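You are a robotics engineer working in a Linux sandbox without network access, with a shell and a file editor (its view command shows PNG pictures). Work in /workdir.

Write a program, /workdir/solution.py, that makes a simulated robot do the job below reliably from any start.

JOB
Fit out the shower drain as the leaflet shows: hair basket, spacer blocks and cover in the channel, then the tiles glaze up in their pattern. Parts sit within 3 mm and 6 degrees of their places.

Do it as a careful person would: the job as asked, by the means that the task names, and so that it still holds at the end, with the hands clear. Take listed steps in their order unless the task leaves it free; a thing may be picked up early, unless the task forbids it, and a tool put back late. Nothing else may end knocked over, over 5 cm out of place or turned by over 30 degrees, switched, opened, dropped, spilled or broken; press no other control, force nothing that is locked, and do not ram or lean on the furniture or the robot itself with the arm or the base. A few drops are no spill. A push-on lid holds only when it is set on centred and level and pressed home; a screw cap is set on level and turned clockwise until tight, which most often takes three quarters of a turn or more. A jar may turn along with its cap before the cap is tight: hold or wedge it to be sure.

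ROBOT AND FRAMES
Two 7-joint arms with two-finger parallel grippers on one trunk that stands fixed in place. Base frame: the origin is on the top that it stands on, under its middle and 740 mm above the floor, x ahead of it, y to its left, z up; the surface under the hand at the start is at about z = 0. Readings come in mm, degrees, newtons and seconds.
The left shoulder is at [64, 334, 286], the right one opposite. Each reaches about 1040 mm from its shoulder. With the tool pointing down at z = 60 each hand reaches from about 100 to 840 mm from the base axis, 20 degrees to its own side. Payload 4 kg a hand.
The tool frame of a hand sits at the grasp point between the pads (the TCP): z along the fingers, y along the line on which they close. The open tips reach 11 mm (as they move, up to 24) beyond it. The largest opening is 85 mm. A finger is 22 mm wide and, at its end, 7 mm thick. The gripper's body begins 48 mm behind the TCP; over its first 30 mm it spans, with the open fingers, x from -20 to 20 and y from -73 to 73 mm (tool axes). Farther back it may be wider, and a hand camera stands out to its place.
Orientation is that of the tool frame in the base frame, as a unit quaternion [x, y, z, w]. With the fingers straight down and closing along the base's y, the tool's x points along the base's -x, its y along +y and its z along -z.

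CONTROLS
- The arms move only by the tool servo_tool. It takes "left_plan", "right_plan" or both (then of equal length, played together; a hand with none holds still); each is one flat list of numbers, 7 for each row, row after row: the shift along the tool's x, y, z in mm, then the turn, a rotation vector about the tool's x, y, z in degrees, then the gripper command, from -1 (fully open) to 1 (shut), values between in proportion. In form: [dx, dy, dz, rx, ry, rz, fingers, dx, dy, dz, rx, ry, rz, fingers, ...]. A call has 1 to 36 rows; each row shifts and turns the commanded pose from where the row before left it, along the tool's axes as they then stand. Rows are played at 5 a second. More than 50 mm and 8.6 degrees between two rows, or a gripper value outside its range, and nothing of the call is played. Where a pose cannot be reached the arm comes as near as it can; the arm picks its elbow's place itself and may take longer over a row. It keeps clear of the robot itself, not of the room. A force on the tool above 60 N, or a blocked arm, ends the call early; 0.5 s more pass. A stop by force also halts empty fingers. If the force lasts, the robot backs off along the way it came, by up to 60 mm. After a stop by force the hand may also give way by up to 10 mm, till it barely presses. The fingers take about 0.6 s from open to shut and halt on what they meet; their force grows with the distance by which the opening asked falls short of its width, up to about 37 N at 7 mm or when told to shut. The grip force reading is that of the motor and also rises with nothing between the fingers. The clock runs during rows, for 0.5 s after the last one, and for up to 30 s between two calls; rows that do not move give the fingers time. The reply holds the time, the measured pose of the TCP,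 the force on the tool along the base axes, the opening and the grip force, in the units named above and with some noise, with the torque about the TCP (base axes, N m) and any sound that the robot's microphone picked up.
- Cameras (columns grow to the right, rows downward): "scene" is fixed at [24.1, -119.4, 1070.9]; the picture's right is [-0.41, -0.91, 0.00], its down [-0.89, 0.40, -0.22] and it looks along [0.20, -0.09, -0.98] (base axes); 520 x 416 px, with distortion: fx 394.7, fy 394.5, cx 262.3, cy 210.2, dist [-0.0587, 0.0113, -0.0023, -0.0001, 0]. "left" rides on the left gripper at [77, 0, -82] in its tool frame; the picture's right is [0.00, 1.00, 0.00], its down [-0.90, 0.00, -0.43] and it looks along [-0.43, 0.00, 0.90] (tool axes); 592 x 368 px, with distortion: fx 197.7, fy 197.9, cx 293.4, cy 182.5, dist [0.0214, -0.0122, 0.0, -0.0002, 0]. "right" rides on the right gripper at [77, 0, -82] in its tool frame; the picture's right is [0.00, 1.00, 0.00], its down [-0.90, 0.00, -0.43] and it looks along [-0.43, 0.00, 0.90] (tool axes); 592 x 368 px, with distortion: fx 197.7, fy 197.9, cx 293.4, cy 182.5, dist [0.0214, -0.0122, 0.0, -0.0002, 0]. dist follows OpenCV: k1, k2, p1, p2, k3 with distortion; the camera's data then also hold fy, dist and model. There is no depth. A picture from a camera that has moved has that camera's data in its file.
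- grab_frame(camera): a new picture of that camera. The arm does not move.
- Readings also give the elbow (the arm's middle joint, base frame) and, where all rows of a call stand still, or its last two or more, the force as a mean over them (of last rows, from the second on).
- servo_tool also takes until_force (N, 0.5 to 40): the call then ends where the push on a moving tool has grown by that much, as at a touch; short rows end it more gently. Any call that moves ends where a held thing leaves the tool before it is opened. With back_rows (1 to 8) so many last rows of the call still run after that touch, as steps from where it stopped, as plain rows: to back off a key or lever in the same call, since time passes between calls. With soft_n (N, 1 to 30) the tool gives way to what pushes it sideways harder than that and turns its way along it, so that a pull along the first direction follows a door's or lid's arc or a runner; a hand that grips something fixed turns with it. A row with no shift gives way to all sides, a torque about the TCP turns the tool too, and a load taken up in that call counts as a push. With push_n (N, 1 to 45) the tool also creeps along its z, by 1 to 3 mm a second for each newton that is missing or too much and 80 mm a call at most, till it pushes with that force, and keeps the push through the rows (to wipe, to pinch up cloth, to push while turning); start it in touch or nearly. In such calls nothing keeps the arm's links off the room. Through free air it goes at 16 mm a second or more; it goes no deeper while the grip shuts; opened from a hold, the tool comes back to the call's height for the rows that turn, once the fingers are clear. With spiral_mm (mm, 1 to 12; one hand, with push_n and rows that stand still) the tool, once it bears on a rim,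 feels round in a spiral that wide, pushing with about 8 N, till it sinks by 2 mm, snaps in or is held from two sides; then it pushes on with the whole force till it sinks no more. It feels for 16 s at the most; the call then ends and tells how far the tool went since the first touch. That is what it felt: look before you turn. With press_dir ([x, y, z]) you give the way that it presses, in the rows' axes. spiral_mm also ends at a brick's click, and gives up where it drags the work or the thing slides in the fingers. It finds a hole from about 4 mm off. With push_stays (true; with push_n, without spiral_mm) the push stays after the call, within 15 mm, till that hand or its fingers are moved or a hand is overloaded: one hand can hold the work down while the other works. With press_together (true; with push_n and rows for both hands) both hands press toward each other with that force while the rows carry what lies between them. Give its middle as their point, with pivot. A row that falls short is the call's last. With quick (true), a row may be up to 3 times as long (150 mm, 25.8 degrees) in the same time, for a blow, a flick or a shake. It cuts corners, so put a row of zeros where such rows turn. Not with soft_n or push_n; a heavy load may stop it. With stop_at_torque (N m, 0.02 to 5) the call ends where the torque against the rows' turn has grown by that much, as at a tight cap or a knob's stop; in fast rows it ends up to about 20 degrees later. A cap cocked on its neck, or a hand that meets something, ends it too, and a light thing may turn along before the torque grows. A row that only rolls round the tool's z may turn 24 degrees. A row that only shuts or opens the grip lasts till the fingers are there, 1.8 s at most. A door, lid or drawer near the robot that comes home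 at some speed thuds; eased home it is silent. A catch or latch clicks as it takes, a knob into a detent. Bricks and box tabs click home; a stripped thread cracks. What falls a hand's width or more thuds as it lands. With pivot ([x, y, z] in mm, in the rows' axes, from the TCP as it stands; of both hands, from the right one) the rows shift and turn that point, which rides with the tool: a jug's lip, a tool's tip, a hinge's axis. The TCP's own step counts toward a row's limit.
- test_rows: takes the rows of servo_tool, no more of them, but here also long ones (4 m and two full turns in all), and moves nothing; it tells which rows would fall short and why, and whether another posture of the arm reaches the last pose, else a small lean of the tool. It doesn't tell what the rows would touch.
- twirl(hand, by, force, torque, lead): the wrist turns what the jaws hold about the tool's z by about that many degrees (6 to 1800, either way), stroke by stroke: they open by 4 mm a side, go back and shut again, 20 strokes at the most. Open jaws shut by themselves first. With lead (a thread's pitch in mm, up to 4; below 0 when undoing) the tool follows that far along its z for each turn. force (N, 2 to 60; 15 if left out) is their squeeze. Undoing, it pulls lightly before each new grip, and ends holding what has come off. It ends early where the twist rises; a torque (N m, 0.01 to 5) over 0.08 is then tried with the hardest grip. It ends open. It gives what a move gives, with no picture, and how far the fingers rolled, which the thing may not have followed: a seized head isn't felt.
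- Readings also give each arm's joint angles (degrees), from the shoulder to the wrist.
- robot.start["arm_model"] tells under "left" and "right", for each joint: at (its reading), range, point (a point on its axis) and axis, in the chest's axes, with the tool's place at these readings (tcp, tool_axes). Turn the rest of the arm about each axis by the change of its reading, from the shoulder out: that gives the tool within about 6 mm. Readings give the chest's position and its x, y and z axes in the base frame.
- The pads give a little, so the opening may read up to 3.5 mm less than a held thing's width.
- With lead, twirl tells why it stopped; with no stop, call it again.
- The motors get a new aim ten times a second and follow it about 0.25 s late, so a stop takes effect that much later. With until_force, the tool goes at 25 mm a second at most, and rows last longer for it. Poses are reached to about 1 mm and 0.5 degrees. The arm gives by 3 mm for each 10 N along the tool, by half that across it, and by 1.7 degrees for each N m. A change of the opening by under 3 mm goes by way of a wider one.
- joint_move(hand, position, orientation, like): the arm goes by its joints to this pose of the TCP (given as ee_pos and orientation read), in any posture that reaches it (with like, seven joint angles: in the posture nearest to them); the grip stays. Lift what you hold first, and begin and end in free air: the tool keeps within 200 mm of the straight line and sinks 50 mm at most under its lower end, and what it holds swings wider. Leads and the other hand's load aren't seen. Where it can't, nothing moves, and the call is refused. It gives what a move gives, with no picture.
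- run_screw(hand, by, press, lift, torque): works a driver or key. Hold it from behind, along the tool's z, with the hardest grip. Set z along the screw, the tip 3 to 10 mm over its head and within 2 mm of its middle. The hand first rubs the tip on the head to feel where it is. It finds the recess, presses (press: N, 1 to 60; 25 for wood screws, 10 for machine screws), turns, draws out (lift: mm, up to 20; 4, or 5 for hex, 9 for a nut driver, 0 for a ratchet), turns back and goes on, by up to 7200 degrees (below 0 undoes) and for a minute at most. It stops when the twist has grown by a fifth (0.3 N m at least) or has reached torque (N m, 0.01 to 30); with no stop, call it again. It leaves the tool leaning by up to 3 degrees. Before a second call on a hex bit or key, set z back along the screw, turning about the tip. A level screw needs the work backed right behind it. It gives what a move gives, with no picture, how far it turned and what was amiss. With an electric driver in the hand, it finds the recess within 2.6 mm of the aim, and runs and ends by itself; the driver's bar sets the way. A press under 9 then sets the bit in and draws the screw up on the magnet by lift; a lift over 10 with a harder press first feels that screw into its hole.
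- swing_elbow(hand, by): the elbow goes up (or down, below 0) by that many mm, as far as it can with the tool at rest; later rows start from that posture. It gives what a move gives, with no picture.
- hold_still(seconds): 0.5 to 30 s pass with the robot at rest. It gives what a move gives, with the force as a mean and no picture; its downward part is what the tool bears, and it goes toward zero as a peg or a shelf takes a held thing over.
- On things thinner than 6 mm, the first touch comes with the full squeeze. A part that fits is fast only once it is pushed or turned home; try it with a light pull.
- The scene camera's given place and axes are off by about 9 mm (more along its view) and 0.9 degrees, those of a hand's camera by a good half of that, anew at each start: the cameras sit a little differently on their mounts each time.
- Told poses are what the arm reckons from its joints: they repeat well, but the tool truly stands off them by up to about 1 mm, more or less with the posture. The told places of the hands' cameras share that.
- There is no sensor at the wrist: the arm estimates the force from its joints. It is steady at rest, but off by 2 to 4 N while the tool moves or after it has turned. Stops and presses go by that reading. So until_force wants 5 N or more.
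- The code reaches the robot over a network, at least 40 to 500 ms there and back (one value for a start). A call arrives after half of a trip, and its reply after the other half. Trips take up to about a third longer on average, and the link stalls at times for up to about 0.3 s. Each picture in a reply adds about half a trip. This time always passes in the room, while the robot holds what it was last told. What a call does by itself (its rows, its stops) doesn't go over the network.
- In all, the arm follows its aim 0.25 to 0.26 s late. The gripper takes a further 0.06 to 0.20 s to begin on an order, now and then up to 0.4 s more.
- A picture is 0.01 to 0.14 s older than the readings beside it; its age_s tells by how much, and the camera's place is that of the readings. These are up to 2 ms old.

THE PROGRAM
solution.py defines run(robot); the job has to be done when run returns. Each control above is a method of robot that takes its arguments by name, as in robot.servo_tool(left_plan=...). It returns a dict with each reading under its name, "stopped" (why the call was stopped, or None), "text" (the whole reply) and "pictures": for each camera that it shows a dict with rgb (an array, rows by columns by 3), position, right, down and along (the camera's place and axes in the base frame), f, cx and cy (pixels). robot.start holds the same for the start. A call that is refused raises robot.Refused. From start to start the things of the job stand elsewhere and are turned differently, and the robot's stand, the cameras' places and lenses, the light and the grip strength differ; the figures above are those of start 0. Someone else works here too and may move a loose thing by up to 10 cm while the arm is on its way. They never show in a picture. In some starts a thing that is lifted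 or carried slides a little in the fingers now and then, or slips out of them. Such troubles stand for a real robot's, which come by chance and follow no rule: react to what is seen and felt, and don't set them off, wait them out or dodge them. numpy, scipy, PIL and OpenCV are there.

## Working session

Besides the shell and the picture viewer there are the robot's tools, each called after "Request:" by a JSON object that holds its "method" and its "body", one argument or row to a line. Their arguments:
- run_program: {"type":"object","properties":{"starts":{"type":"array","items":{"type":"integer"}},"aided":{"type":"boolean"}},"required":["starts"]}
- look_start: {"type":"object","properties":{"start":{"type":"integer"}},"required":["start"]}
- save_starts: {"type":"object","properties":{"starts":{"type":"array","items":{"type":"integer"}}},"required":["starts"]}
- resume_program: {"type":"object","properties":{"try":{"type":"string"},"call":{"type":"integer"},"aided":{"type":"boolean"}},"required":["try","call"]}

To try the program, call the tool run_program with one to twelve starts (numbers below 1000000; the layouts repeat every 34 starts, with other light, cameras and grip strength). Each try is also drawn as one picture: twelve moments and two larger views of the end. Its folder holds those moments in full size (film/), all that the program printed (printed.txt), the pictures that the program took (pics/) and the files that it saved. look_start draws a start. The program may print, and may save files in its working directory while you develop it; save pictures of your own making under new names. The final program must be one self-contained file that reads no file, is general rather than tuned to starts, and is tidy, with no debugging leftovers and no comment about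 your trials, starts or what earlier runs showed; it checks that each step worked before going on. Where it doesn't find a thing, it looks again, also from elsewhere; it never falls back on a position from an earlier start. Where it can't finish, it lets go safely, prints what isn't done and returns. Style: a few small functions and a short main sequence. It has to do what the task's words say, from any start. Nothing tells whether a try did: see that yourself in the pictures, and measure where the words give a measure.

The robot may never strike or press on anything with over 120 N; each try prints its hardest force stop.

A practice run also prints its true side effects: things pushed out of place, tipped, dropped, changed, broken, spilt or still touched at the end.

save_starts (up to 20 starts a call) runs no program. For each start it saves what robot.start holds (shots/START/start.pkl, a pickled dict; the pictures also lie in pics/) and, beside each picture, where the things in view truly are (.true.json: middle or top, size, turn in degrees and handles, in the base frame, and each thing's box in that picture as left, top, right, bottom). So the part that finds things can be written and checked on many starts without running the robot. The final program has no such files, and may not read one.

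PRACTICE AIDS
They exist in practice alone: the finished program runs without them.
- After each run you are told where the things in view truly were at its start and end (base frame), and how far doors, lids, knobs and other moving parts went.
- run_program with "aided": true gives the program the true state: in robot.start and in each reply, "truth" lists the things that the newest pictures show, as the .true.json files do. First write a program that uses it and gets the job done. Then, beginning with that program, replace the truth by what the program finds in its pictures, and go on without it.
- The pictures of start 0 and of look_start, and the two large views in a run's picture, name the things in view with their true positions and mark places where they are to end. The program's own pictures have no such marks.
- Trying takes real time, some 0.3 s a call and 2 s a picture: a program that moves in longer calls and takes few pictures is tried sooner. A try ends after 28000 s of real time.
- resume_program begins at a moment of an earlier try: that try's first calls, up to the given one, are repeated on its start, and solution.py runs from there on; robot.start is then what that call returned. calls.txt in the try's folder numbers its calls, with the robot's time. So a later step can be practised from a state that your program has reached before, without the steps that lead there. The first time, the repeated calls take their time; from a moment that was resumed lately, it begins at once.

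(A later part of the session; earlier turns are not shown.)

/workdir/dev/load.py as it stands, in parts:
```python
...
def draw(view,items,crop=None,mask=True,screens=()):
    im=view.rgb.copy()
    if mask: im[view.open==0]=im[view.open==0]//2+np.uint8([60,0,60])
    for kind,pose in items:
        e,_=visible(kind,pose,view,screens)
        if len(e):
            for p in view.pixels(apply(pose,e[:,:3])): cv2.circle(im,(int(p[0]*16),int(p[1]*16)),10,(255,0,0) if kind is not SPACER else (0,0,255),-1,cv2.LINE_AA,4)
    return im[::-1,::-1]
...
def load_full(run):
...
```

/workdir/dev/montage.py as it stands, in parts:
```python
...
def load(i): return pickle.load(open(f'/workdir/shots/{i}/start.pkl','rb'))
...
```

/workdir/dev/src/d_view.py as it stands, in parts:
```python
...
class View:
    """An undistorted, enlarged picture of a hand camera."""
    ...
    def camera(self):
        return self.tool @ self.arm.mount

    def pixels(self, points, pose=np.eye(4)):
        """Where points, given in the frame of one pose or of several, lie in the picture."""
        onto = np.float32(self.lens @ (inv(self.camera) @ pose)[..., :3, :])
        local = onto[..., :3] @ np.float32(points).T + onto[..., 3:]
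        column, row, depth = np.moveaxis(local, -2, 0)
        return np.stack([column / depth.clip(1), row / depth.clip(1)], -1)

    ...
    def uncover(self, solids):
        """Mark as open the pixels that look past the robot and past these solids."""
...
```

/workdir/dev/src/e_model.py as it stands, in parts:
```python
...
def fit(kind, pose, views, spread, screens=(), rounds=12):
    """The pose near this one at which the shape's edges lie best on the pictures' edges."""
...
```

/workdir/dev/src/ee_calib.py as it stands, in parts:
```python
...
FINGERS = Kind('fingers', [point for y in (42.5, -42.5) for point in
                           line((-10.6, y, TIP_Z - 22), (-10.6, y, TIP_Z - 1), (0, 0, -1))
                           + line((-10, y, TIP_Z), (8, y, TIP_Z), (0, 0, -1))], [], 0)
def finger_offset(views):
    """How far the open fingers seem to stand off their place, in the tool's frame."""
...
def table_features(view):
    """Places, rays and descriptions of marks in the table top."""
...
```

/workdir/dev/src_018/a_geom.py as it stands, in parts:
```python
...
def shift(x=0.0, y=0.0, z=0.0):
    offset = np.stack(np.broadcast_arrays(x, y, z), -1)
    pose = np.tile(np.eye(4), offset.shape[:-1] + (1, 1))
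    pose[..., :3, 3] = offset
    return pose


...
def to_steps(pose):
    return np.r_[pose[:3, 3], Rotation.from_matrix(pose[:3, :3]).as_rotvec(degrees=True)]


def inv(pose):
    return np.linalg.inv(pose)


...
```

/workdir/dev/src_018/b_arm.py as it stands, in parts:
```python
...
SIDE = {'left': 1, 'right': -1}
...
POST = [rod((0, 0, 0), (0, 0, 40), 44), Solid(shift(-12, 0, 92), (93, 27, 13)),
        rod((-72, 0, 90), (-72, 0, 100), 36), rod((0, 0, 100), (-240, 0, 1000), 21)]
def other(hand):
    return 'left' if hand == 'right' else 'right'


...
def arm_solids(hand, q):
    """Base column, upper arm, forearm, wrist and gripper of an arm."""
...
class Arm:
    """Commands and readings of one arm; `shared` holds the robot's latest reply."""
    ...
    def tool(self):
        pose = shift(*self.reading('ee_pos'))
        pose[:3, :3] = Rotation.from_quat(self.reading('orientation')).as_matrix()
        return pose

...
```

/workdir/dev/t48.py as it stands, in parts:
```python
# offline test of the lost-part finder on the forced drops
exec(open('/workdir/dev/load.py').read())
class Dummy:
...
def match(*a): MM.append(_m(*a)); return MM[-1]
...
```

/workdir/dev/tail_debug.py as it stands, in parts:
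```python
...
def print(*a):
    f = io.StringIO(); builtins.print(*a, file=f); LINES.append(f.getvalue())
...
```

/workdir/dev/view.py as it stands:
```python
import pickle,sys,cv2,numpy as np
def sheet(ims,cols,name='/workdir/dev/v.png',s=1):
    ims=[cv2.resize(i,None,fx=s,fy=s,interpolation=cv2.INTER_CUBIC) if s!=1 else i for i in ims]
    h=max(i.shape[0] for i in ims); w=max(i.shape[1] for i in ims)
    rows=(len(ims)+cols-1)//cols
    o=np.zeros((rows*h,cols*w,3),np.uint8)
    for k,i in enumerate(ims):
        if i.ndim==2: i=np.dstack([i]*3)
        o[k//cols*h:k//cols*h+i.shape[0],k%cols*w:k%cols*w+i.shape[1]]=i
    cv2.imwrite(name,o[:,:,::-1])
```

Request:
{"method": "run_program", "body": {
  "starts": [2001,2004,2009,2013,2018,2022,2027,2031],
  "aided": true
}}

```text
start 2001: the program ran to its end; ended at 4335 s after 2144 calls; force stops 0; side effects: none; picture: runs/019_start2001/film.png
truly, at the start (base frame, mm): hair basket middle [52.0, -88.0, 23.0], turned 88.0 degrees; spacer block middle [290.0, -159.0, 7.0], turned 91.0 degrees; spacer block middle [156.0, -391.0, 7.0], turned -23.0 degrees; drain cover middle [450.0, -401.0, 4.0], turned -93.0 degrees; blue mosaic tile middle [129.0, -253.0, 6.0], turned 65.0 degrees; white mosaic tile middle [301.0, 41.0, 6.0], turned 37.0 degrees; green mosaic tile middle [363.0, -124.0, 6.0], turned 7.0 degrees; green mosaic tile middle [402.0, 33.0, 6.0], turned -45.0 degrees; white mosaic tile middle [201.0, -162.0, 6.0], turned 140.0 degrees; blue mosaic tile middle [512.0, -57.0, 6.0], turned -5.0 degrees; furred jet nozzle middle [340.0, 112.0, 18.0], turned -90.0 degrees; drain leaflet middle [596.0, -344.0, 133.0], turned -90.0 degrees; white jet nozzle middle [260.0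, 112.0, 18.0], turned -90.0 degrees; chrome trim ring middle [425.0, 147.0, 17.0], turned -90.0 degrees
truly, at the end (base frame, mm): spacer block middle [294.0, -274.0, 53.0], turned 90.0 degrees; drain cover middle [295.0, -383.0, 64.0], turned -90.0 degrees; blue mosaic tile middle [296.0, -260.0, 70.0], turned 0.0 degrees; white mosaic tile middle [294.0, -309.0, 70.0], turned -90.0 degrees; green mosaic tile middle [296.0, -408.0, 70.0], turned 180.0 degrees; green mosaic tile middle [296.0, -360.0, 70.0], turned -90.0 degrees; white mosaic tile middle [296.0, -458.0, 70.0], turned -180.0 degrees; blue mosaic tile middle [296.0, -506.0, 70.0], turned -180.0 degrees; retainer nut middle [410.0, 237.0, 11.0], turned -90.0 degrees; seat ring middle [410.0, 307.0, 5.0], turned -90.0 degrees; red scrap tray middle [290.0, 389.0, 13.0], turned -90.0 degrees; jet leaflet middle [594.0, 237.0, 133.0], turned -90.0 degrees; chrome trim ring middle [425.0, 147.0, 17.0], turned -90.0 degrees; furred jet nozzle middle [340.0, 112.0, 18.0], turned -90.0 degrees; white jet nozzle middle [260.0, 112.0, 18.0], turned -90.0 degrees
 358.1 TROUBLE the orange spacer block did not go into its place
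 798.7 TROUBLE the green tile did not go into its place
1176.3 TROUBLE the white tile did not go into its place
1331.6 TROUBLE the fingers do not get round the white tile
1446.7 TROUBLE

start 2004: the program ran to its end; ended at 1982 s after 1029 calls; force stops 0; side effects: none; picture: runs/019_start2004/film.png
truly, at the start (base frame, mm): hair basket middle [401.0, 41.0, 23.0], turned -48.0 degrees; spacer block middle [321.0, -58.0, 7.0], turned -158.0 degrees; spacer block middle [180.0, -234.0, 7.0], turned 85.0 degrees; drain cover middle [423.0, -380.0, 4.0], turned -88.0 degrees; blue mosaic tile middle [398.0, -63.0, 6.0], turned 84.0 degrees; white mosaic tile middle [318.0, 26.0, 6.0], turned -167.0 degrees; green mosaic tile middle [436.0, -131.0, 6.0], turned -87.0 degrees; green mosaic tile middle [206.0, -435.0, 6.0], turned -56.0 degrees; white mosaic tile middle [121.0, -53.0, 6.0], turned -76.0 degrees; blue mosaic tile middle [345.0, -150.0, 6.0], turned 35.0 degrees; drain leaflet middle [579.0, -300.0, 133.0], turned -89.0 degrees; chrome trim ring middle [425.0, 147.0, 17.0], turned -90.0 degrees; furred jet nozzle middle [340.0, 112.0, 18.0], turned -90.0 degrees; jet leaflet middle [594.0, 237.0, 133.0], turned -90.0 degrees; white jet nozzle middle [260.0, 112.0, 18.0], turned -90.0 degrees
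truly, at the end (base frame, mm): spacer block middle [295.0, -274.0, 53.0], turned 90.0 degrees; drain cover middle [295.0, -384.0, 64.0], turned -90.0 degrees; blue mosaic tile middle [295.0, -261.0, 70.0], turned 90.0 degrees; white mosaic tile middle [296.0, -310.0, 70.0], turned 180.0 degrees; green mosaic tile middle [295.0, -359.0, 70.0], turned 180.0 degrees; green mosaic tile middle [295.0, -408.0, 70.0], turned 90.0 degrees; white mosaic tile middle [295.0, -458.0, 70.0], turned 90.0 degrees; blue mosaic tile middle [295.0, -506.0, 70.0], turned -90.0 degrees; retainer nut middle [410.0, 237.0, 11.0], turned -90.0 degrees; seat ring middle [410.0, 307.0, 5.0], turned -90.0 degrees; jet leaflet middle [594.0, 237.0, 133.0], turned -90.0 degrees; chrome trim ring middle [425.0, 147.0, 17.0], turned -90.0 degrees; furred jet nozzle middle [340.0, 112.0, 18.0], turned -90.0 degrees; white jet nozzle middle [260.0, 112.0, 18.0], turned -90.0 degrees
 250.7 TROUBLE the orange spacer block did not go into its place
 427.9 TROUBLE the orange spacer block is not where it was
 544.0 TROUBLE the orange spacer block did not go into its place
 998.9 TROUBLE the green tile did not go into its place
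1511.

start 2009: the program ran to its end; ended at 445 s after 122 calls; force stops 0; side effects: none; picture: runs/019_start2009/film.png
truly, at the start (base frame, mm): hair basket middle [325.0, 124.0, 23.0], turned 60.0 degrees; spacer block middle [107.0, -35.0, 7.0], turned -180.0 degrees; spacer block middle [341.0, 43.0, 7.0], turned 91.0 degrees; drain cover middle [338.0, -194.0, 4.0], turned -91.0 degrees; blue mosaic tile middle [254.0, 162.0, 6.0], turned -77.0 degrees; green mosaic tile middle [479.0, 169.0, 6.0], turned 178.0 degrees; green mosaic tile middle [64.0, -174.0, 6.0], turned 12.0 degrees; white mosaic tile middle [157.0, 216.0, 6.0], turned 121.0 degrees; blue mosaic tile middle [266.0, 32.0, 6.0], turned -13.0 degrees; drain leaflet middle [494.0, -93.0, 133.0], turned -90.0 degrees; jet leaflet middle [494.0, 437.0, 133.0], turned -90.0 degrees; chrome trim ring middle [325.0, 347.0, 17.0], turned -90.0 degrees; retainer nut middle [310.0, 437.0, 11.0], turned -90.0 degrees; plug middle [680.0, 642.0, 134.0], turned 0.0 degrees; seat ring middle [310.0, 507.0, 5.0], turned -90.0 degrees; furred jet nozzle middle [240.0, 312.0, 18.0], turned -90.0 degrees
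truly, at the end (base frame, mm): hair basket middle [325.0, 124.0, 23.0], turned 60.0 degrees; spacer block middle [107.0, -35.0, 7.0], turned -180.0 degrees; spacer block middle [341.0, 43.0, 7.0], turned 91.0 degrees; drain cover middle [338.0, -194.0, 4.0], turned -91.0 degrees; blue mosaic tile middle [254.0, 162.0, 6.0], turned -77.0 degrees; white mosaic tile middle [98.0, 100.0, 6.0], turned 78.0 degrees; green mosaic tile middle [479.0, 169.0, 6.0], turned 178.0 degrees; green mosaic tile middle [64.0, -174.0, 6.0], turned 12.0 degrees; white mosaic tile middle [157.0, 216.0, 6.0], turned 121.0 degrees; blue mosaic tile middle [266.0, 32.0, 6.0], turned -13.0 degrees; jet leaflet middle [494.0, 437.0, 133.0], turned -90.0 degrees; tall trim bell middle [270.0, -705.0, 18.0], turned -90.0 degrees; chrome trim ring middle [325.0, 347.0, 17.0], turned -90.0 degrees; furred jet nozzle middle [240.0, 312.0, 18.0], turned -90.0 degrees; retainer nut middle [310.0, 437.0, 11.0], turned -90.0 degrees; base ring middle [270.0, -795.0, 4.0], turned -90.0 degrees
 380.1 TROUBLE not found: white tile
Stopped: not found: white tile. Not done: the whole job.
channel (200.2 -183.3 0.0 | 89.0) views 32 t  444.4

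start 2013: the program ran to its end; ended at 2206 s after 1116 calls; force stops 0; side effects: none; picture: runs/019_start2013/film.png
truly, at the start (base frame, mm): hair basket middle [396.0, -141.0, 23.0], turned -113.0 degrees; spacer block middle [228.0, 25.0, 7.0], turned -91.0 degrees; spacer block middle [132.0, -208.0, 7.0], turned -3.0 degrees; drain cover middle [418.0, -355.0, 4.0], turned -95.0 degrees; blue mosaic tile middle [453.0, 41.0, 6.0], turned -58.0 degrees; white mosaic tile middle [180.0, -333.0, 6.0], turned 180.0 degrees; green mosaic tile middle [361.0, -58.0, 6.0], turned -75.0 degrees; green mosaic tile middle [257.0, -56.0, 6.0], turned -17.0 degrees; white mosaic tile middle [305.0, -136.0, 6.0], turned -103.0 degrees; blue mosaic tile middle [362.0, 19.0, 6.0], turned -85.0 degrees; drain leaflet middle [582.0, -289.0, 133.0], turned -90.0 degrees; chrome trim ring middle [425.0, 147.0, 17.0], turned -90.0 degrees; jet leaflet middle [594.0, 237.0, 133.0], turned -90.0 degrees; furred jet nozzle middle [340.0, 112.0, 18.0], turned -90.0 degrees; white jet nozzle middle [260.0, 112.0, 18.0], turned -90.0 degrees; retainer nut middle [410.0, 237.0, 11.0], turned -90.0 degrees
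truly, at the end (base frame, mm): spacer block middle [295.0, -274.0, 53.0], turned -90.0 degrees; drain cover middle [296.0, -384.0, 64.0], turned 90.0 degrees; blue mosaic tile middle [297.0, -261.0, 70.0], turned 0.0 degrees; white mosaic tile middle [296.0, -457.0, 70.0], turned 90.0 degrees; green mosaic tile middle [296.0, -359.0, 70.0], turned -91.0 degrees; green mosaic tile middle [295.0, -407.0, 70.0], turned 180.0 degrees; white mosaic tile middle [298.0, -310.0, 70.0], turned 180.0 degrees; blue mosaic tile middle [295.0, -506.0, 70.0], turned 179.0 degrees; retainer nut middle [410.0, 237.0, 11.0], turned -90.0 degrees; seat ring middle [410.0, 307.0, 5.0], turned -90.0 degrees; red scrap tray middle [290.0, 389.0, 13.0], turned -90.0 degrees; jet leaflet middle [594.0, 237.0, 133.0], turned -90.0 degrees; chrome trim ring middle [425.0, 147.0, 17.0], turned -90.0 degrees; furred jet nozzle middle [340.0, 112.0, 18.0], turned -90.0 degrees; white jet nozzle middle [260.0, 112.0, 18.0], turned -90.0 degrees
 252.4 TROUBLE the orange spacer block did not go into its place
 529.8 TROUBLE the cover did not go into its place
 834.2 TROUBLE the green tile did not go into its place
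1258.5 TROUBLE the white tile did not go into its place
1428.8 TROUBLE the whi

start 2018: the program ran to its end; ended at 1125 s after 548 calls; force stops 0; side effects: none; picture: runs/019_start2018/film.png
truly, at the start (base frame, mm): hair basket middle [42.0, -96.0, 23.0], turned -128.0 degrees; spacer block middle [412.0, -85.0, 7.0], turned -89.0 degrees; spacer block middle [288.0, -204.0, 7.0], turned 48.0 degrees; drain cover middle [410.0, -535.0, 4.0], turned 104.0 degrees; blue mosaic tile middle [364.0, -164.0, 6.0], turned -89.0 degrees; white mosaic tile middle [267.0, -86.0, 6.0], turned -82.0 degrees; green mosaic tile middle [387.0, -316.0, 6.0], turned 117.0 degrees; green mosaic tile middle [162.0, -210.0, 6.0], turned -38.0 degrees; white mosaic tile middle [428.0, -236.0, 6.0], turned -68.0 degrees; blue mosaic tile middle [445.0, -151.0, 6.0], turned 22.0 degrees; drain leaflet middle [594.0, -393.0, 133.0], turned -90.0 degrees; chrome trim ring middle [425.0, 47.0, 17.0], turned -90.0 degrees; jet leaflet middle [594.0, 137.0, 133.0], turned -90.0 degrees; furred jet nozzle middle [340.0, 12.0, 18.0], turned -90.0 degrees; white jet nozzle middle [260.0, 12.0, 18.0], turned -90.0 degrees; retainer nut middle [410.0, 137.0, 11.0], turned -90.0 degrees
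truly, at the end (base frame, mm): spacer block middle [296.0, -374.0, 53.0], turned -90.0 degrees; drain cover middle [296.0, -484.0, 64.0], turned 90.0 degrees; blue mosaic tile middle [297.0, -361.0, 70.0], turned -90.0 degrees; white mosaic tile middle [297.0, -411.0, 70.0], turned 180.0 degrees; green mosaic tile middle [295.0, -508.0, 70.0], turned 0.0 degrees; green mosaic tile middle [297.0, -459.0, 70.0], turned 0.0 degrees; white mosaic tile middle [296.0, -557.0, 70.0], turned 180.0 degrees; blue mosaic tile middle [295.0, -606.0, 70.0], turned -91.0 degrees; seat ring middle [410.0, 207.0, 5.0], turned -90.0 degrees; retainer nut middle [410.0, 137.0, 11.0], turned -90.0 degrees; jet leaflet middle [594.0, 137.0, 133.0], turned -90.0 degrees
 255.0 TROUBLE the orange spacer block did not go into its place
 884.1 TROUBLE the blue tile is not where it was
channel (294.8 -483.1 0.0 | -90.0) views 95 t 1124.8

start 2022: the program ran to its end; ended at 570 s after 246 calls; force stops 0; side effects: none; picture: runs/019_start2022/film.png
truly, at the start (base frame, mm): hair basket middle [255.0, 56.0, 23.0], turned -80.0 degrees; spacer block middle [234.0, -63.0, 7.0], turned -123.0 degrees; spacer block middle [235.0, -399.0, 7.0], turned -175.0 degrees; drain cover middle [406.0, -396.0, 4.0], turned -88.0 degrees; blue mosaic tile middle [387.0, -56.0, 6.0], turned -66.0 degrees; white mosaic tile middle [238.0, -139.0, 6.0], turned -38.0 degrees; green mosaic tile middle [172.0, -430.0, 6.0], turned -159.0 degrees; green mosaic tile middle [92.0, -120.0, 6.0], turned -40.0 degrees; white mosaic tile middle [350.0, -166.0, 6.0], turned 79.0 degrees; blue mosaic tile middle [397.0, 38.0, 6.0], turned -11.0 degrees; drain leaflet middle [567.0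, -284.0, 133.0], turned -87.0 degrees; chrome trim ring middle [425.0, 147.0, 17.0], turned -90.0 degrees; furred jet nozzle middle [340.0, 112.0, 18.0], turned -90.0 degrees; jet leaflet middle [594.0, 237.0, 133.0], turned -90.0 degrees; white jet nozzle middle [260.0, 112.0, 18.0], turned -90.0 degrees; retainer nut middle [410.0, 237.0, 11.0], turned -90.0 degrees
truly, at the end (base frame, mm): hair basket middle [296.0, -383.0, 35.0], turned 161.0 degrees; spacer block middle [477.0, -539.0, 11.0], turned 153.0 degrees; spacer block middle [235.0, -399.0, 7.0], turned -175.0 degrees; drain cover middle [406.0, -396.0, 4.0], turned -88.0 degrees; blue mosaic tile middle [387.0, -56.0, 6.0], turned -66.0 degrees; white mosaic tile middle [238.0, -139.0, 6.0], turned -38.0 degrees; green mosaic tile middle [172.0, -430.0, 6.0], turned -159.0 degrees; green mosaic tile middle [92.0, -120.0, 6.0], turned -40.0 degrees; white mosaic tile middle [350.0, -166.0, 6.0], turned 79.0 degrees; blue mosaic tile middle [397.0, 38.0, 6.0], turned -11.0 degrees; retainer nut middle [410.0, 237.0, 11.0], turned -90.0 degrees; seat ring middle [410.0, 307.0, 5.0], turned -90.0 degrees; red scrap tray middle [290.0, 389.0, 13.0], turned -90.0 degrees; jet leaflet middle [594.0, 237.0, 133.0], turned -90.0 degrees; chrome trim ring middle [425.0, 147.0, 17.0], turned -90.0 degrees; furred jet nozzle middle [340.0, 112.0, 18.0], turned -90.0 degrees
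 351.2 TROUBLE the orange spacer block did not go into its place
 544.8 TROUBLE the orange spacer block is nowhere to be seen
Stopped: the orange spacer block is nowhere to be seen. Not done: orange spacer block, orange spacer block, cover, green til

start 2027: the program ran to its end; ended at 614 s after 275 calls; force stops 0; side effects: none; picture: runs/019_start2027/film.png
truly, at the start (base frame, mm): hair basket middle [121.0, -179.0, 23.0], turned -8.0 degrees; spacer block middle [212.0, -127.0, 7.0], turned 19.0 degrees; spacer block middle [205.0, -438.0, 7.0], turned 142.0 degrees; drain cover middle [413.0, -358.0, 4.0], turned -87.0 degrees; blue mosaic tile middle [105.0, 17.0, 6.0], turned 129.0 degrees; white mosaic tile middle [307.0, 8.0, 6.0], turned 66.0 degrees; green mosaic tile middle [445.0, -95.0, 6.0], turned -111.0 degrees; green mosaic tile middle [333.0, -120.0, 6.0], turned -101.0 degrees; white mosaic tile middle [524.0, -77.0, 6.0], turned -120.0 degrees; blue mosaic tile middle [405.0, -22.0, 6.0], turned -10.0 degrees; furred jet nozzle middle [340.0, 112.0, 18.0], turned -90.0 degrees; chrome trim ring middle [425.0, 147.0, 17.0], turned -90.0 degrees; drain leaflet middle [577.0, -370.0, 133.0], turned -92.0 degrees; white jet nozzle middle [260.0, 112.0, 18.0], turned -90.0 degrees; tall trim bell middle [370.0, -905.0, 18.0], turned -90.0 degrees; jet leaflet middle [594.0, 237.0, 133.0], turned -90.0 degrees
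truly, at the end (base frame, mm): hair basket middle [295.0, -384.0, 35.0], turned -8.0 degrees; spacer block middle [295.0, -493.0, 53.0], turned -90.0 degrees; spacer block middle [123.0, -298.0, 11.0], turned -63.0 degrees; drain cover middle [413.0, -358.0, 4.0], turned -87.0 degrees; blue mosaic tile middle [105.0, 17.0, 6.0], turned 129.0 degrees; white mosaic tile middle [307.0, 8.0, 6.0], turned 66.0 degrees; green mosaic tile middle [445.0, -95.0, 6.0], turned -111.0 degrees; green mosaic tile middle [333.0, -120.0, 6.0], turned -101.0 degrees; white mosaic tile middle [524.0, -77.0, 6.0], turned -120.0 degrees; blue mosaic tile middle [405.0, -22.0, 6.0], turned -10.0 degrees; retainer nut middle [410.0, 237.0, 11.0], turned -90.0 degrees; seat ring middle [410.0, 307.0, 5.0], turned -90.0 degrees; red scrap tray middle [290.0, 389.0, 13.0], turned -90.0 degrees; jet leaflet middle [594.0, 237.0, 133.0], turned -90.0 degrees; chrome trim ring middle [425.0, 147.0, 17.0], turned -90.0 degrees; furred jet nozzle middle [340.0, 112.0, 18.0], turned -90.0 degrees
 378.4 TROUBLE the orange spacer block did not go into its place
 587.1 TROUBLE the orange spacer block is nowhere to be seen
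Stopped: the orange spacer block is nowhere to be seen. Not done: orange spacer block, cover, green tile, green tile, white

start 2031: the program ran to its end; ended at 628 s after 284 calls; force stops 0; side effects: none; picture: runs/019_start2031/film.png
truly, at the start (base frame, mm): hair basket middle [25.0, -147.0, 23.0], turned 50.0 degrees; spacer block middle [112.0, -100.0, 7.0], turned 158.0 degrees; spacer block middle [211.0, -212.0, 7.0], turned -59.0 degrees; drain cover middle [413.0, -403.0, 4.0], turned -85.0 degrees; blue mosaic tile middle [314.0, -108.0, 6.0], turned -92.0 degrees; white mosaic tile middle [267.0, 36.0, 6.0], turned -19.0 degrees; green mosaic tile middle [292.0, -36.0, 6.0], turned 180.0 degrees; green mosaic tile middle [162.0, -370.0, 6.0], turned 5.0 degrees; white mosaic tile middle [427.0, -191.0, 6.0], turned 155.0 degrees; blue mosaic tile middle [390.0, 19.0, 6.0], turned 20.0 degrees; drain leaflet middle [591.0, -308.0, 133.0], turned -88.0 degrees; chrome trim ring middle [425.0, 147.0, 17.0], turned -90.0 degrees; furred jet nozzle middle [340.0, 112.0, 18.0], turned -90.0 degrees; white jet nozzle middle [260.0, 112.0, 18.0], turned -90.0 degrees; jet leaflet middle [594.0, 237.0, 133.0], turned -90.0 degrees; tall trim bell middle [370.0, -905.0, 18.0], turned -90.0 degrees
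truly, at the end (base frame, mm): hair basket middle [295.0, -384.0, 35.0], turned 80.0 degrees; spacer block middle [199.0, -243.0, 11.0], turned -128.0 degrees; spacer block middle [295.0, -493.0, 53.0], turned -90.0 degrees; drain cover middle [413.0, -403.0, 4.0], turned -85.0 degrees; blue mosaic tile middle [314.0, -108.0, 6.0], turned -92.0 degrees; white mosaic tile middle [267.0, 36.0, 6.0], turned -19.0 degrees; green mosaic tile middle [292.0, -36.0, 6.0], turned 180.0 degrees; green mosaic tile middle [162.0, -370.0, 6.0], turned 5.0 degrees; white mosaic tile middle [427.0, -191.0, 6.0], turned 155.0 degrees; blue mosaic tile middle [390.0, 19.0, 6.0], turned 20.0 degrees; retainer nut middle [410.0, 237.0, 11.0], turned -90.0 degrees; seat ring middle [410.0, 307.0, 5.0], turned -90.0 degrees; red scrap tray middle [290.0, 389.0, 13.0], turned -90.0 degrees; jet leaflet middle [594.0, 237.0, 133.0], turned -90.0 degrees; chrome trim ring middle [425.0, 147.0, 17.0], turned -90.0 degrees; furred jet nozzle middle [340.0, 112.0, 18.0], turned -90.0 degrees
 384.3 TROUBLE the orange spacer block did not go into its place
 601.2 TROUBLE the orange spacer block is nowhere to be seen
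Stopped: the orange spacer block is nowhere to be seen. Not done: orange spacer block, cover, green tile, green tile, white
```

```bash
cd /workdir; cat > dev/t49.py <<'EOF'
exec(open('/workdir/dev/load.py').read())
arms,V=load_full(sys.argv[1]); p=np.array([[float(a) for a in sys.argv[2].split(',')]]); ims=[]
for k,v in enumerate(V):
    if sys.argv[3:] and not int(sys.argv[3])<=k<int(sys.argv[4]): continue
    px=v.pixels(p)
    if not (20<px[0,0]<1160 and 20<px[0,1]<716): continue
    r=int(90/np.linalg.norm(v.camera[:3,3]-p[0])*396); im=v.rgb.copy(); im[v.open==0]=im[v.open==0]//2+np.uint8([50,0,50])
    im=cv2.getRectSubPix(im,(2*r,2*r),tuple(map(float,px[0])))[::-1,::-1]; im=cv2.resize(im,(160,160),interpolation=cv2.INTER_CUBIC); cv2.putText(im,f'{k}{v.arm.hand[0]}',(3,14),0,.45,(0,255,255),1); ims.append(im)
sheet(ims,8)
print([(k,c,p[:2,3].round()) for k,c,p in V[-1].entry['things']])
EOF
python3 dev/t49.py 019_start2009 98,100,6 | sed 's/array//g'; grep -v '^ *[0-9.]*     [lr] ' runs/019_start2009/dbg.txt | head
```

```text
[('leaflet', '', ([394., 437.])), ('leaflet', '', ([ 201., -834.])), ('hair basket', '', ([325., 124.])), ('spacer block', 'orange', ([341.,  43.])), ('spacer block', 'orange', ([107., -35.])), ('tile', 'white', ([157., 216.])), ('tile', 'blue', ([254., 162.])), ('tile', 'blue', ([267.,  32.])), ('cover', '', ([ 338., -193.])), ('tile', 'green', ([479., 169.])), ('tile', 'green', ([  71., -172.]))]
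 380.1 TROUBLE not found: white tile
Stopped: not found: white tile. Not done: the whole job.
channel (200.2 -183.3 0.0 | 89.0) views 32 t  444.4
```

View /workdir/dev/v.png

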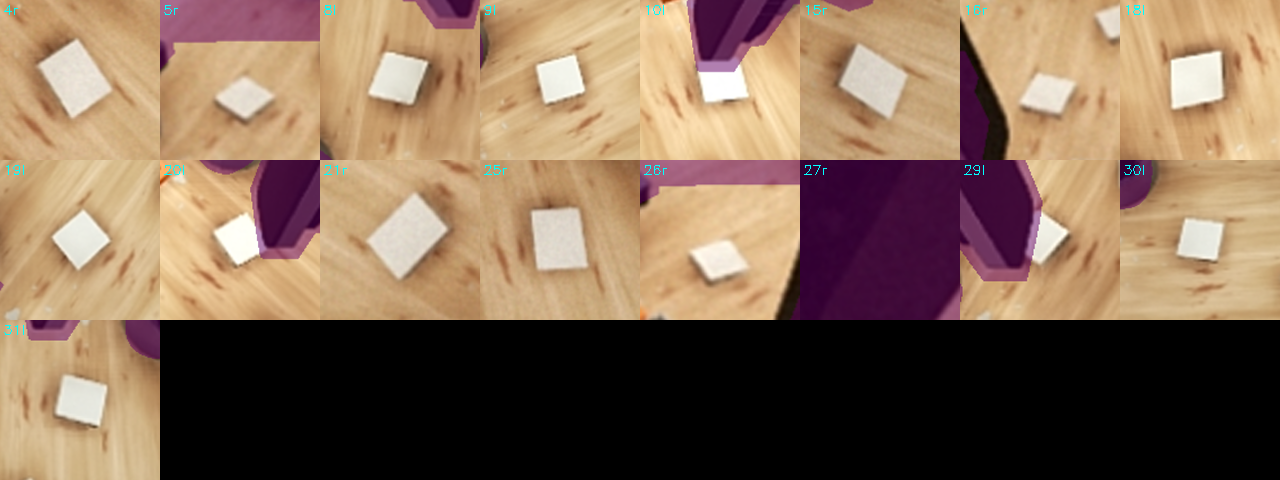

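```bash
cd /workdir; cat > dev/t50.py <<'EOF'
exec(open('/workdir/dev/load.py').read())
run=sys.argv[1]; arms,V=load_full(run)
for h in SIDE:
    vs=[v for v in V[:11] if v.arm.hand==h]; m0=vs[0].entry['mount']; 
    print(h,'mounts',[to_steps(inv(m0)@v.entry['mount']) for v in V if v.arm.hand==h][::4])
    arms[h].mount=m0.copy()
    for v in vs:
        v.uncover([]); w=copy(v); w.open=w.framed
        p=fit(FINGERS,w.tool,[w],(6,6,6,0,0,0),rounds=18); print('   fingers',(inv(w.tool)@p)[:3,3],'%.2f'%match(FINGERS,p,[w],()),len(table_features(v)[1]))
h=sys.argv[2]; ims=[]
for v in [v for v in V[:11] if v.arm.hand==h][:4]:
    w=copy(v); w.open=w.framed; p=fit(FINGERS,w.tool,[w],(6,6,6,0,0,0),rounds=18); ims.append(draw(w,[(FINGERS,p)],mask=False))
sheet(ims,2,s=0.6)
EOF
python3 dev/t50.py 019_start2009 right | sed 's/array//g'
```

```text
left mounts [([ 0.,  0.,  0.,  0.,  0., -0.]), ([-2.7 ,  2.01, -8.87, -0.37, -0.17, -0.67]), ([-2.63,  2.18, -8.85, -0.37, -0.22, -0.51])]
   fingers [-1.41  2.6   8.82] 12.35 918
   fingers [-1.39  2.73  9.32] 12.91 1085
   fingers [-1.05  2.78  9.44] 12.25 1534
   fingers [-1.4   2.75  9.37] 14.24 1486
right mounts [([ 0.,  0.,  0., -0., -0., -0.]), ([ 0.,  0.,  0., -0., -0., -0.]), ([-5.47,  7.31, -1.65,  2.41,  0.31,  0.4 ]), ([-5.47,  7.31, -1.65,  2.41,  0.31,  0.4 ]), ([-5.36,  6.4 , -1.  ,  2.38,  0.24,  0.54]), ([-5.36,  6.4 , -1.  ,  2.38,  0.24,  0.54])]
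   fingers [-10.25   5.03  14.48] 11.36 1398
   fingers [ 4.91 11.14 -2.16] 9.10 1451
   fingers [ 2.11 -0.91  1.71] 8.87 1638
   fingers [ 4.83 11.2  -1.9 ] 6.58 1402
   fingers [-10.46   5.01  14.32] 9.96 2192
   fingers [11.3  -5.43 -7.85] 9.02 1113
   fingers [-10.4    5.11  14.28] 10.42 1464
```

View /workdir/dev/v.png

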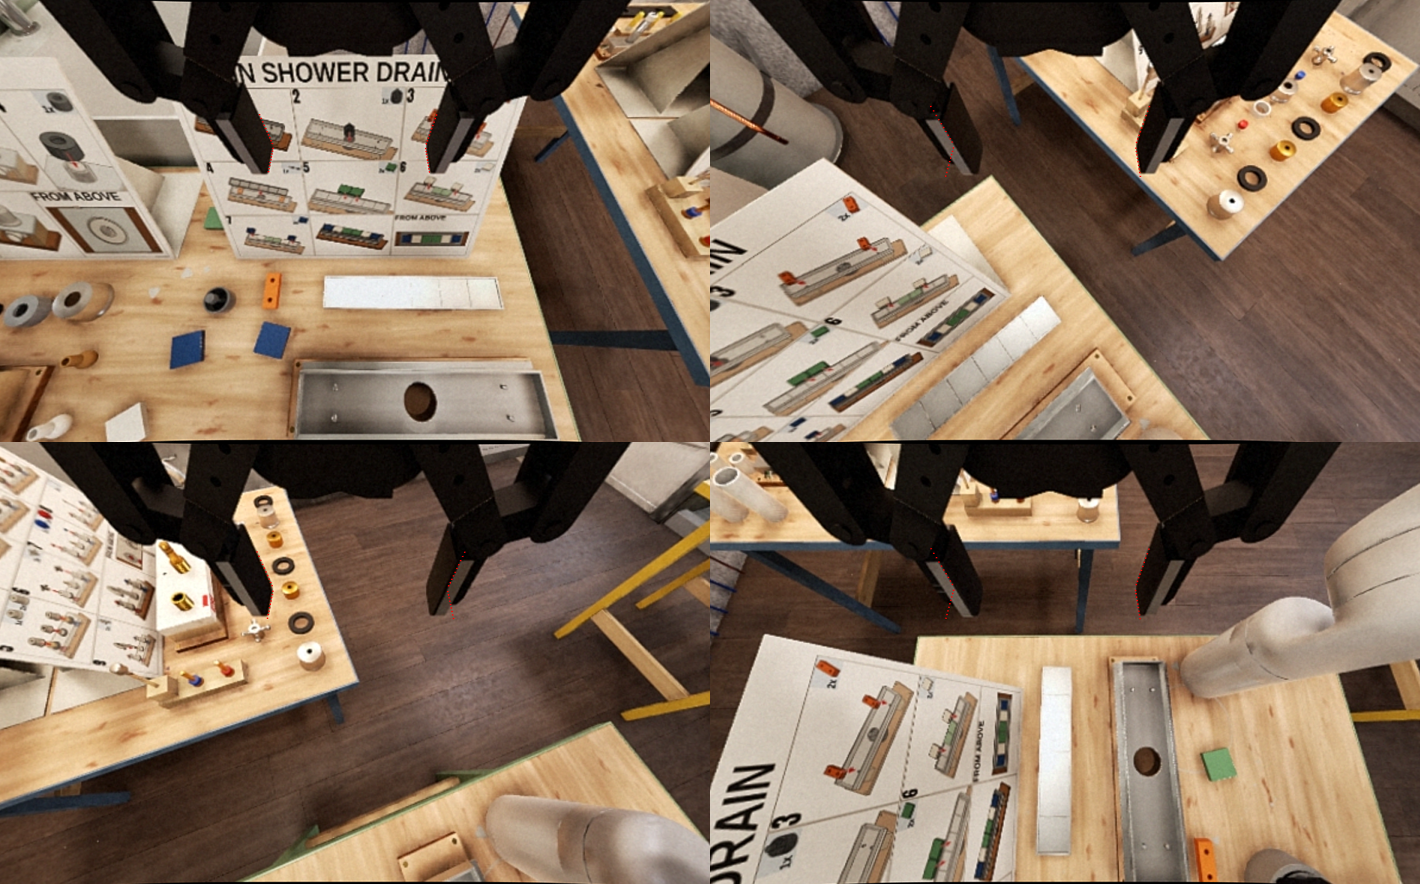

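```bash
cd /workdir
cat > dev/t51.py <<'EOF'
exec(open('/workdir/dev/load.py').read())
def first_views(run):
    import os
    f=f'/tmp/fv_{run}.pkl'
    if not os.path.exists(f): pickle.dump(pickle.load(open(f'/workdir/runs/{run}/full.pkl','rb'))[:13],open(f,'wb'))
    log=pickle.load(open(f,'rb')); log=[e for e in log if not e['things']]; shared=dict(log[0]['shared']); V=[]; arms={}
    for h in SIDE:
        e=[e for e in log if e['hand']==h][0]; shared.update(e['shared']); shared['pictures']={h:e['pic']}; arms[h]=Arm(None,h,shared); arms[h].mount=e['mount'].copy()
    for e in log:
        shared.update(e['shared']); h=e['hand']
        v=View(arms[h],e['pic'],POST+arm_solids(h,arms[h].joints)[:2]+arm_solids(other(h),arms[other(h)].joints)); v.entry=e; V.append(v)
    return arms,V
def new_offset(views,show=False):
    view=copy(views[0]); view.open=view.framed; view.rgb=np.max([v.rgb for v in views],0)
    sight=inv(view.tool)[:3,:3]@view.camera[:3,2]
    poses=[fit(FINGERS,view.tool@shift(*d*sight),[view],(6,6,6,0,0,0),rounds=18) for d in (-14,-7,0,7,14)]
    m=[match(FINGERS,p,[view],()) for p in poses]; best=poses[int(np.argmax(m))]
    best=fit(FINGERS,best,[view],(2,2,2,0,0,0),rounds=18)
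    return (inv(view.tool)@best)[:3,3],np.array(m)
if __name__=='__main__':
  for run in sys.argv[1:]:
    arms,V=first_views(run)
    for h in SIDE:
        vs=[v for v in V if v.arm.hand==h]; old=finger_offset(vs); new,m=new_offset(vs)
        print(run[4:],h[0],new,'diff',new-old,m.round(1),flush=True)
EOF
cd runs; R=$(ls -d 019_* 018_* 017_* 012_*| awk -F_ '!s[$2]++'); cd ..; export OMP_NUM_THREADS=1
(python3 dev/t51.py $(echo "$R" | awk 'NR%2') > /tmp/a.txt 2>&1 & python3 dev/t51.py $(echo "$R" | awk 'NR%2==0') > /tmp/b.txt 2>&1; wait); cat /tmp/a.txt /tmp/b.txt | sed 's/  */ /g'
```

```text
Traceback (most recent call last):
 File "/workdir/dev/t51.py", line 22, in <module>
 arms,V=first_views(run)
 ~~~~~~~~~~~^^^^^
 File "/workdir/dev/t51.py", line 5, in first_views
 if not os.path.exists(f): pickle.dump(pickle.load(open(f'/workdir/runs/{run}/full.pkl','rb'))[:13],open(f,'wb'))
 ~~~~^^^^^^^^^^^^^^^^^^^^^^^^^^^^^^^^^^^^^^
FileNotFoundError: [Errno 2] No such file or directory: '/workdir/runs/012_start102/full.pkl'
start139 l [ 3.17 -3.5 3.05] diff [ 0.14 -0.01 0.06] [12.1 12.1 12.1 12.1 12.1]
start139 r [ 2.74 -5.16 -3.55] diff [0.06 0.21 0.01] [12.7 12.7 12.7 12.7 12.8]
start213 l [-2.84 -2.44 2.21] diff [ 0.09 -0.01 -0.22] [13.8 13.8 13.8 13.8 13.8]
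start213 r [-5.94 0.06 4.09] diff [-0.01 -0.01 -0.12] [ 8.4 11.9 11.9 11.9 11.9]
start286 l [-1.71 5.25 2.05] diff [ 0.04 0.02 -0.09] [12. 12.1 12.1 12. 12.1]
start286 r [-4.02 -5.93 1.22] diff [ 0.03 -0.02 -0.04] [15.2 15.2 15.1 15.2 15.2]
start368 l [-4.13 -4.37 -0.02] diff [-0. 0.01 0.03] [15.1 15.1 15.1 15.1 15.1]
start368 r [ 1.06 -3.42 0.77] diff [ 0.19 0.03 -0.21] [11.8 11.8 11.8 11.8 11.8]
start433 l [ 1.51 -3.25 -4.81] diff [ 0.16 -0.06 -0.15] [11.6 11.6 11.6 11.6 11.6]
start433 r [ 3.04 -1.94 -11.28] diff [ 0.05 0.01 -0.09] [15.6 15.6 15.6 15.6 15.6]
start86 l [-0.25 1.72 10.52] diff [ 0.06 0.01 -0.22] [13.9 13.9 13.9 13.9 13.9]
start86 r [-0.45 2.16 2.98] diff [ 0.12 -0.02 -0.09] [12.6 12.6 12.6 12.6 12.6]
start1038 l [-6.1 1.57 10.7 ] diff [ 0. -0.03 0.1 ] [11.4 11.4 11.4 11.4 11.4]
start1038 r [-4.1 -3.62 2.69] diff [ 0.04 0. -0.09] [15.2 15.2 15.2 15.2 15.2]
start1112 l [ 0.41 -5.59 -1.07] diff [0.07 0.03 0.03] [15. 15. 15. 15. 15.]
start1112 r [-1.95 2.97 -1.68] diff [ 0.12 0.01 -0.03] [12.5 12.5 12.5 12.5 12.5]
start1186 l [ 3.58 -3.3 -5.55] diff [ 0.17 -0.02 -0.1 ] [12.4 12.5 12.5 12.5 12.4]
start1186 r [-3.96 0.13 6.73] diff [-0.02 0.04 -0.07] [ 9.4 12.5 12.5 12.5 12.5]
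start530 l [-0.64 -5.66 -2.04] diff [ 0.06 -0. 0.02] [13.6 13.6 13.6 13.6 13.6]
start530 r [-2.16 -3.33 3.97] diff [ 0.11 -0.05 -0.05] [13.1 13.1 13.1 13.1 13.1]
start570 l [-3.69 7.67 2.96] diff [ 0.09 -0. -0.01] [12.9 12.9 12.9 12.9 12.9]
start570 r [ 1.24 1.38 -1.57] diff [ 0.05 0.01 -0.08] [12.8 12.8 12.8 12.8 12.8]
start633 l [ 0.34 -0.32 -8.99] diff [ 0.1 -0.04 -0.09] [12.2 12.2 12.2 12.2 12.2]
start633 r [ 0.41 1.95 10.6 ] diff [-0.17 0.03 -0.09] [13.7 13.8 13.8 13.8 13.8]
start2001 l [ 3.36 -0.69 5.34] diff [ 0.07 0.02 -0.06] [13.5 13.5 13.5 13.5 13.5]
start2001 r [-0.94 2.08 3.42] diff [ 0.12 -0. -0.14] [12.9 12.9 12.9 12.9 12.9]
start2009 l [-1.35 2.73 9.41] diff [ 0.05 -0.01 0.06] [14.5 14.5 14.6 14.5 14.5]
start2009 r [-10.29 5.08 14.28] diff [-12.4 0.05 12.57] [ 9.9 13.6 13.6 13.5 13.6]
start2018 l [ 5.89 -0.13 -4.04] diff [ 0.15 0.03 -0.09] [11.4 11.4 11.4 11.4 11.4]
start2018 r [-2.54 0.81 7.63] diff [ 0.21 -0.02 -0.12] [10.5 10.5 10.5 10.5 10.5]
start2027 l [-0.42 2.8 -1.66] diff [0.1 0.03 0.13] [13.2 13.2 13.2 13.2 13.2]
start2027 r [ 4.27 -3.42 -3.67] diff [ 0.12 0.01 -0.13] [13.6 13.6 13.6 13.6 13.6]
```

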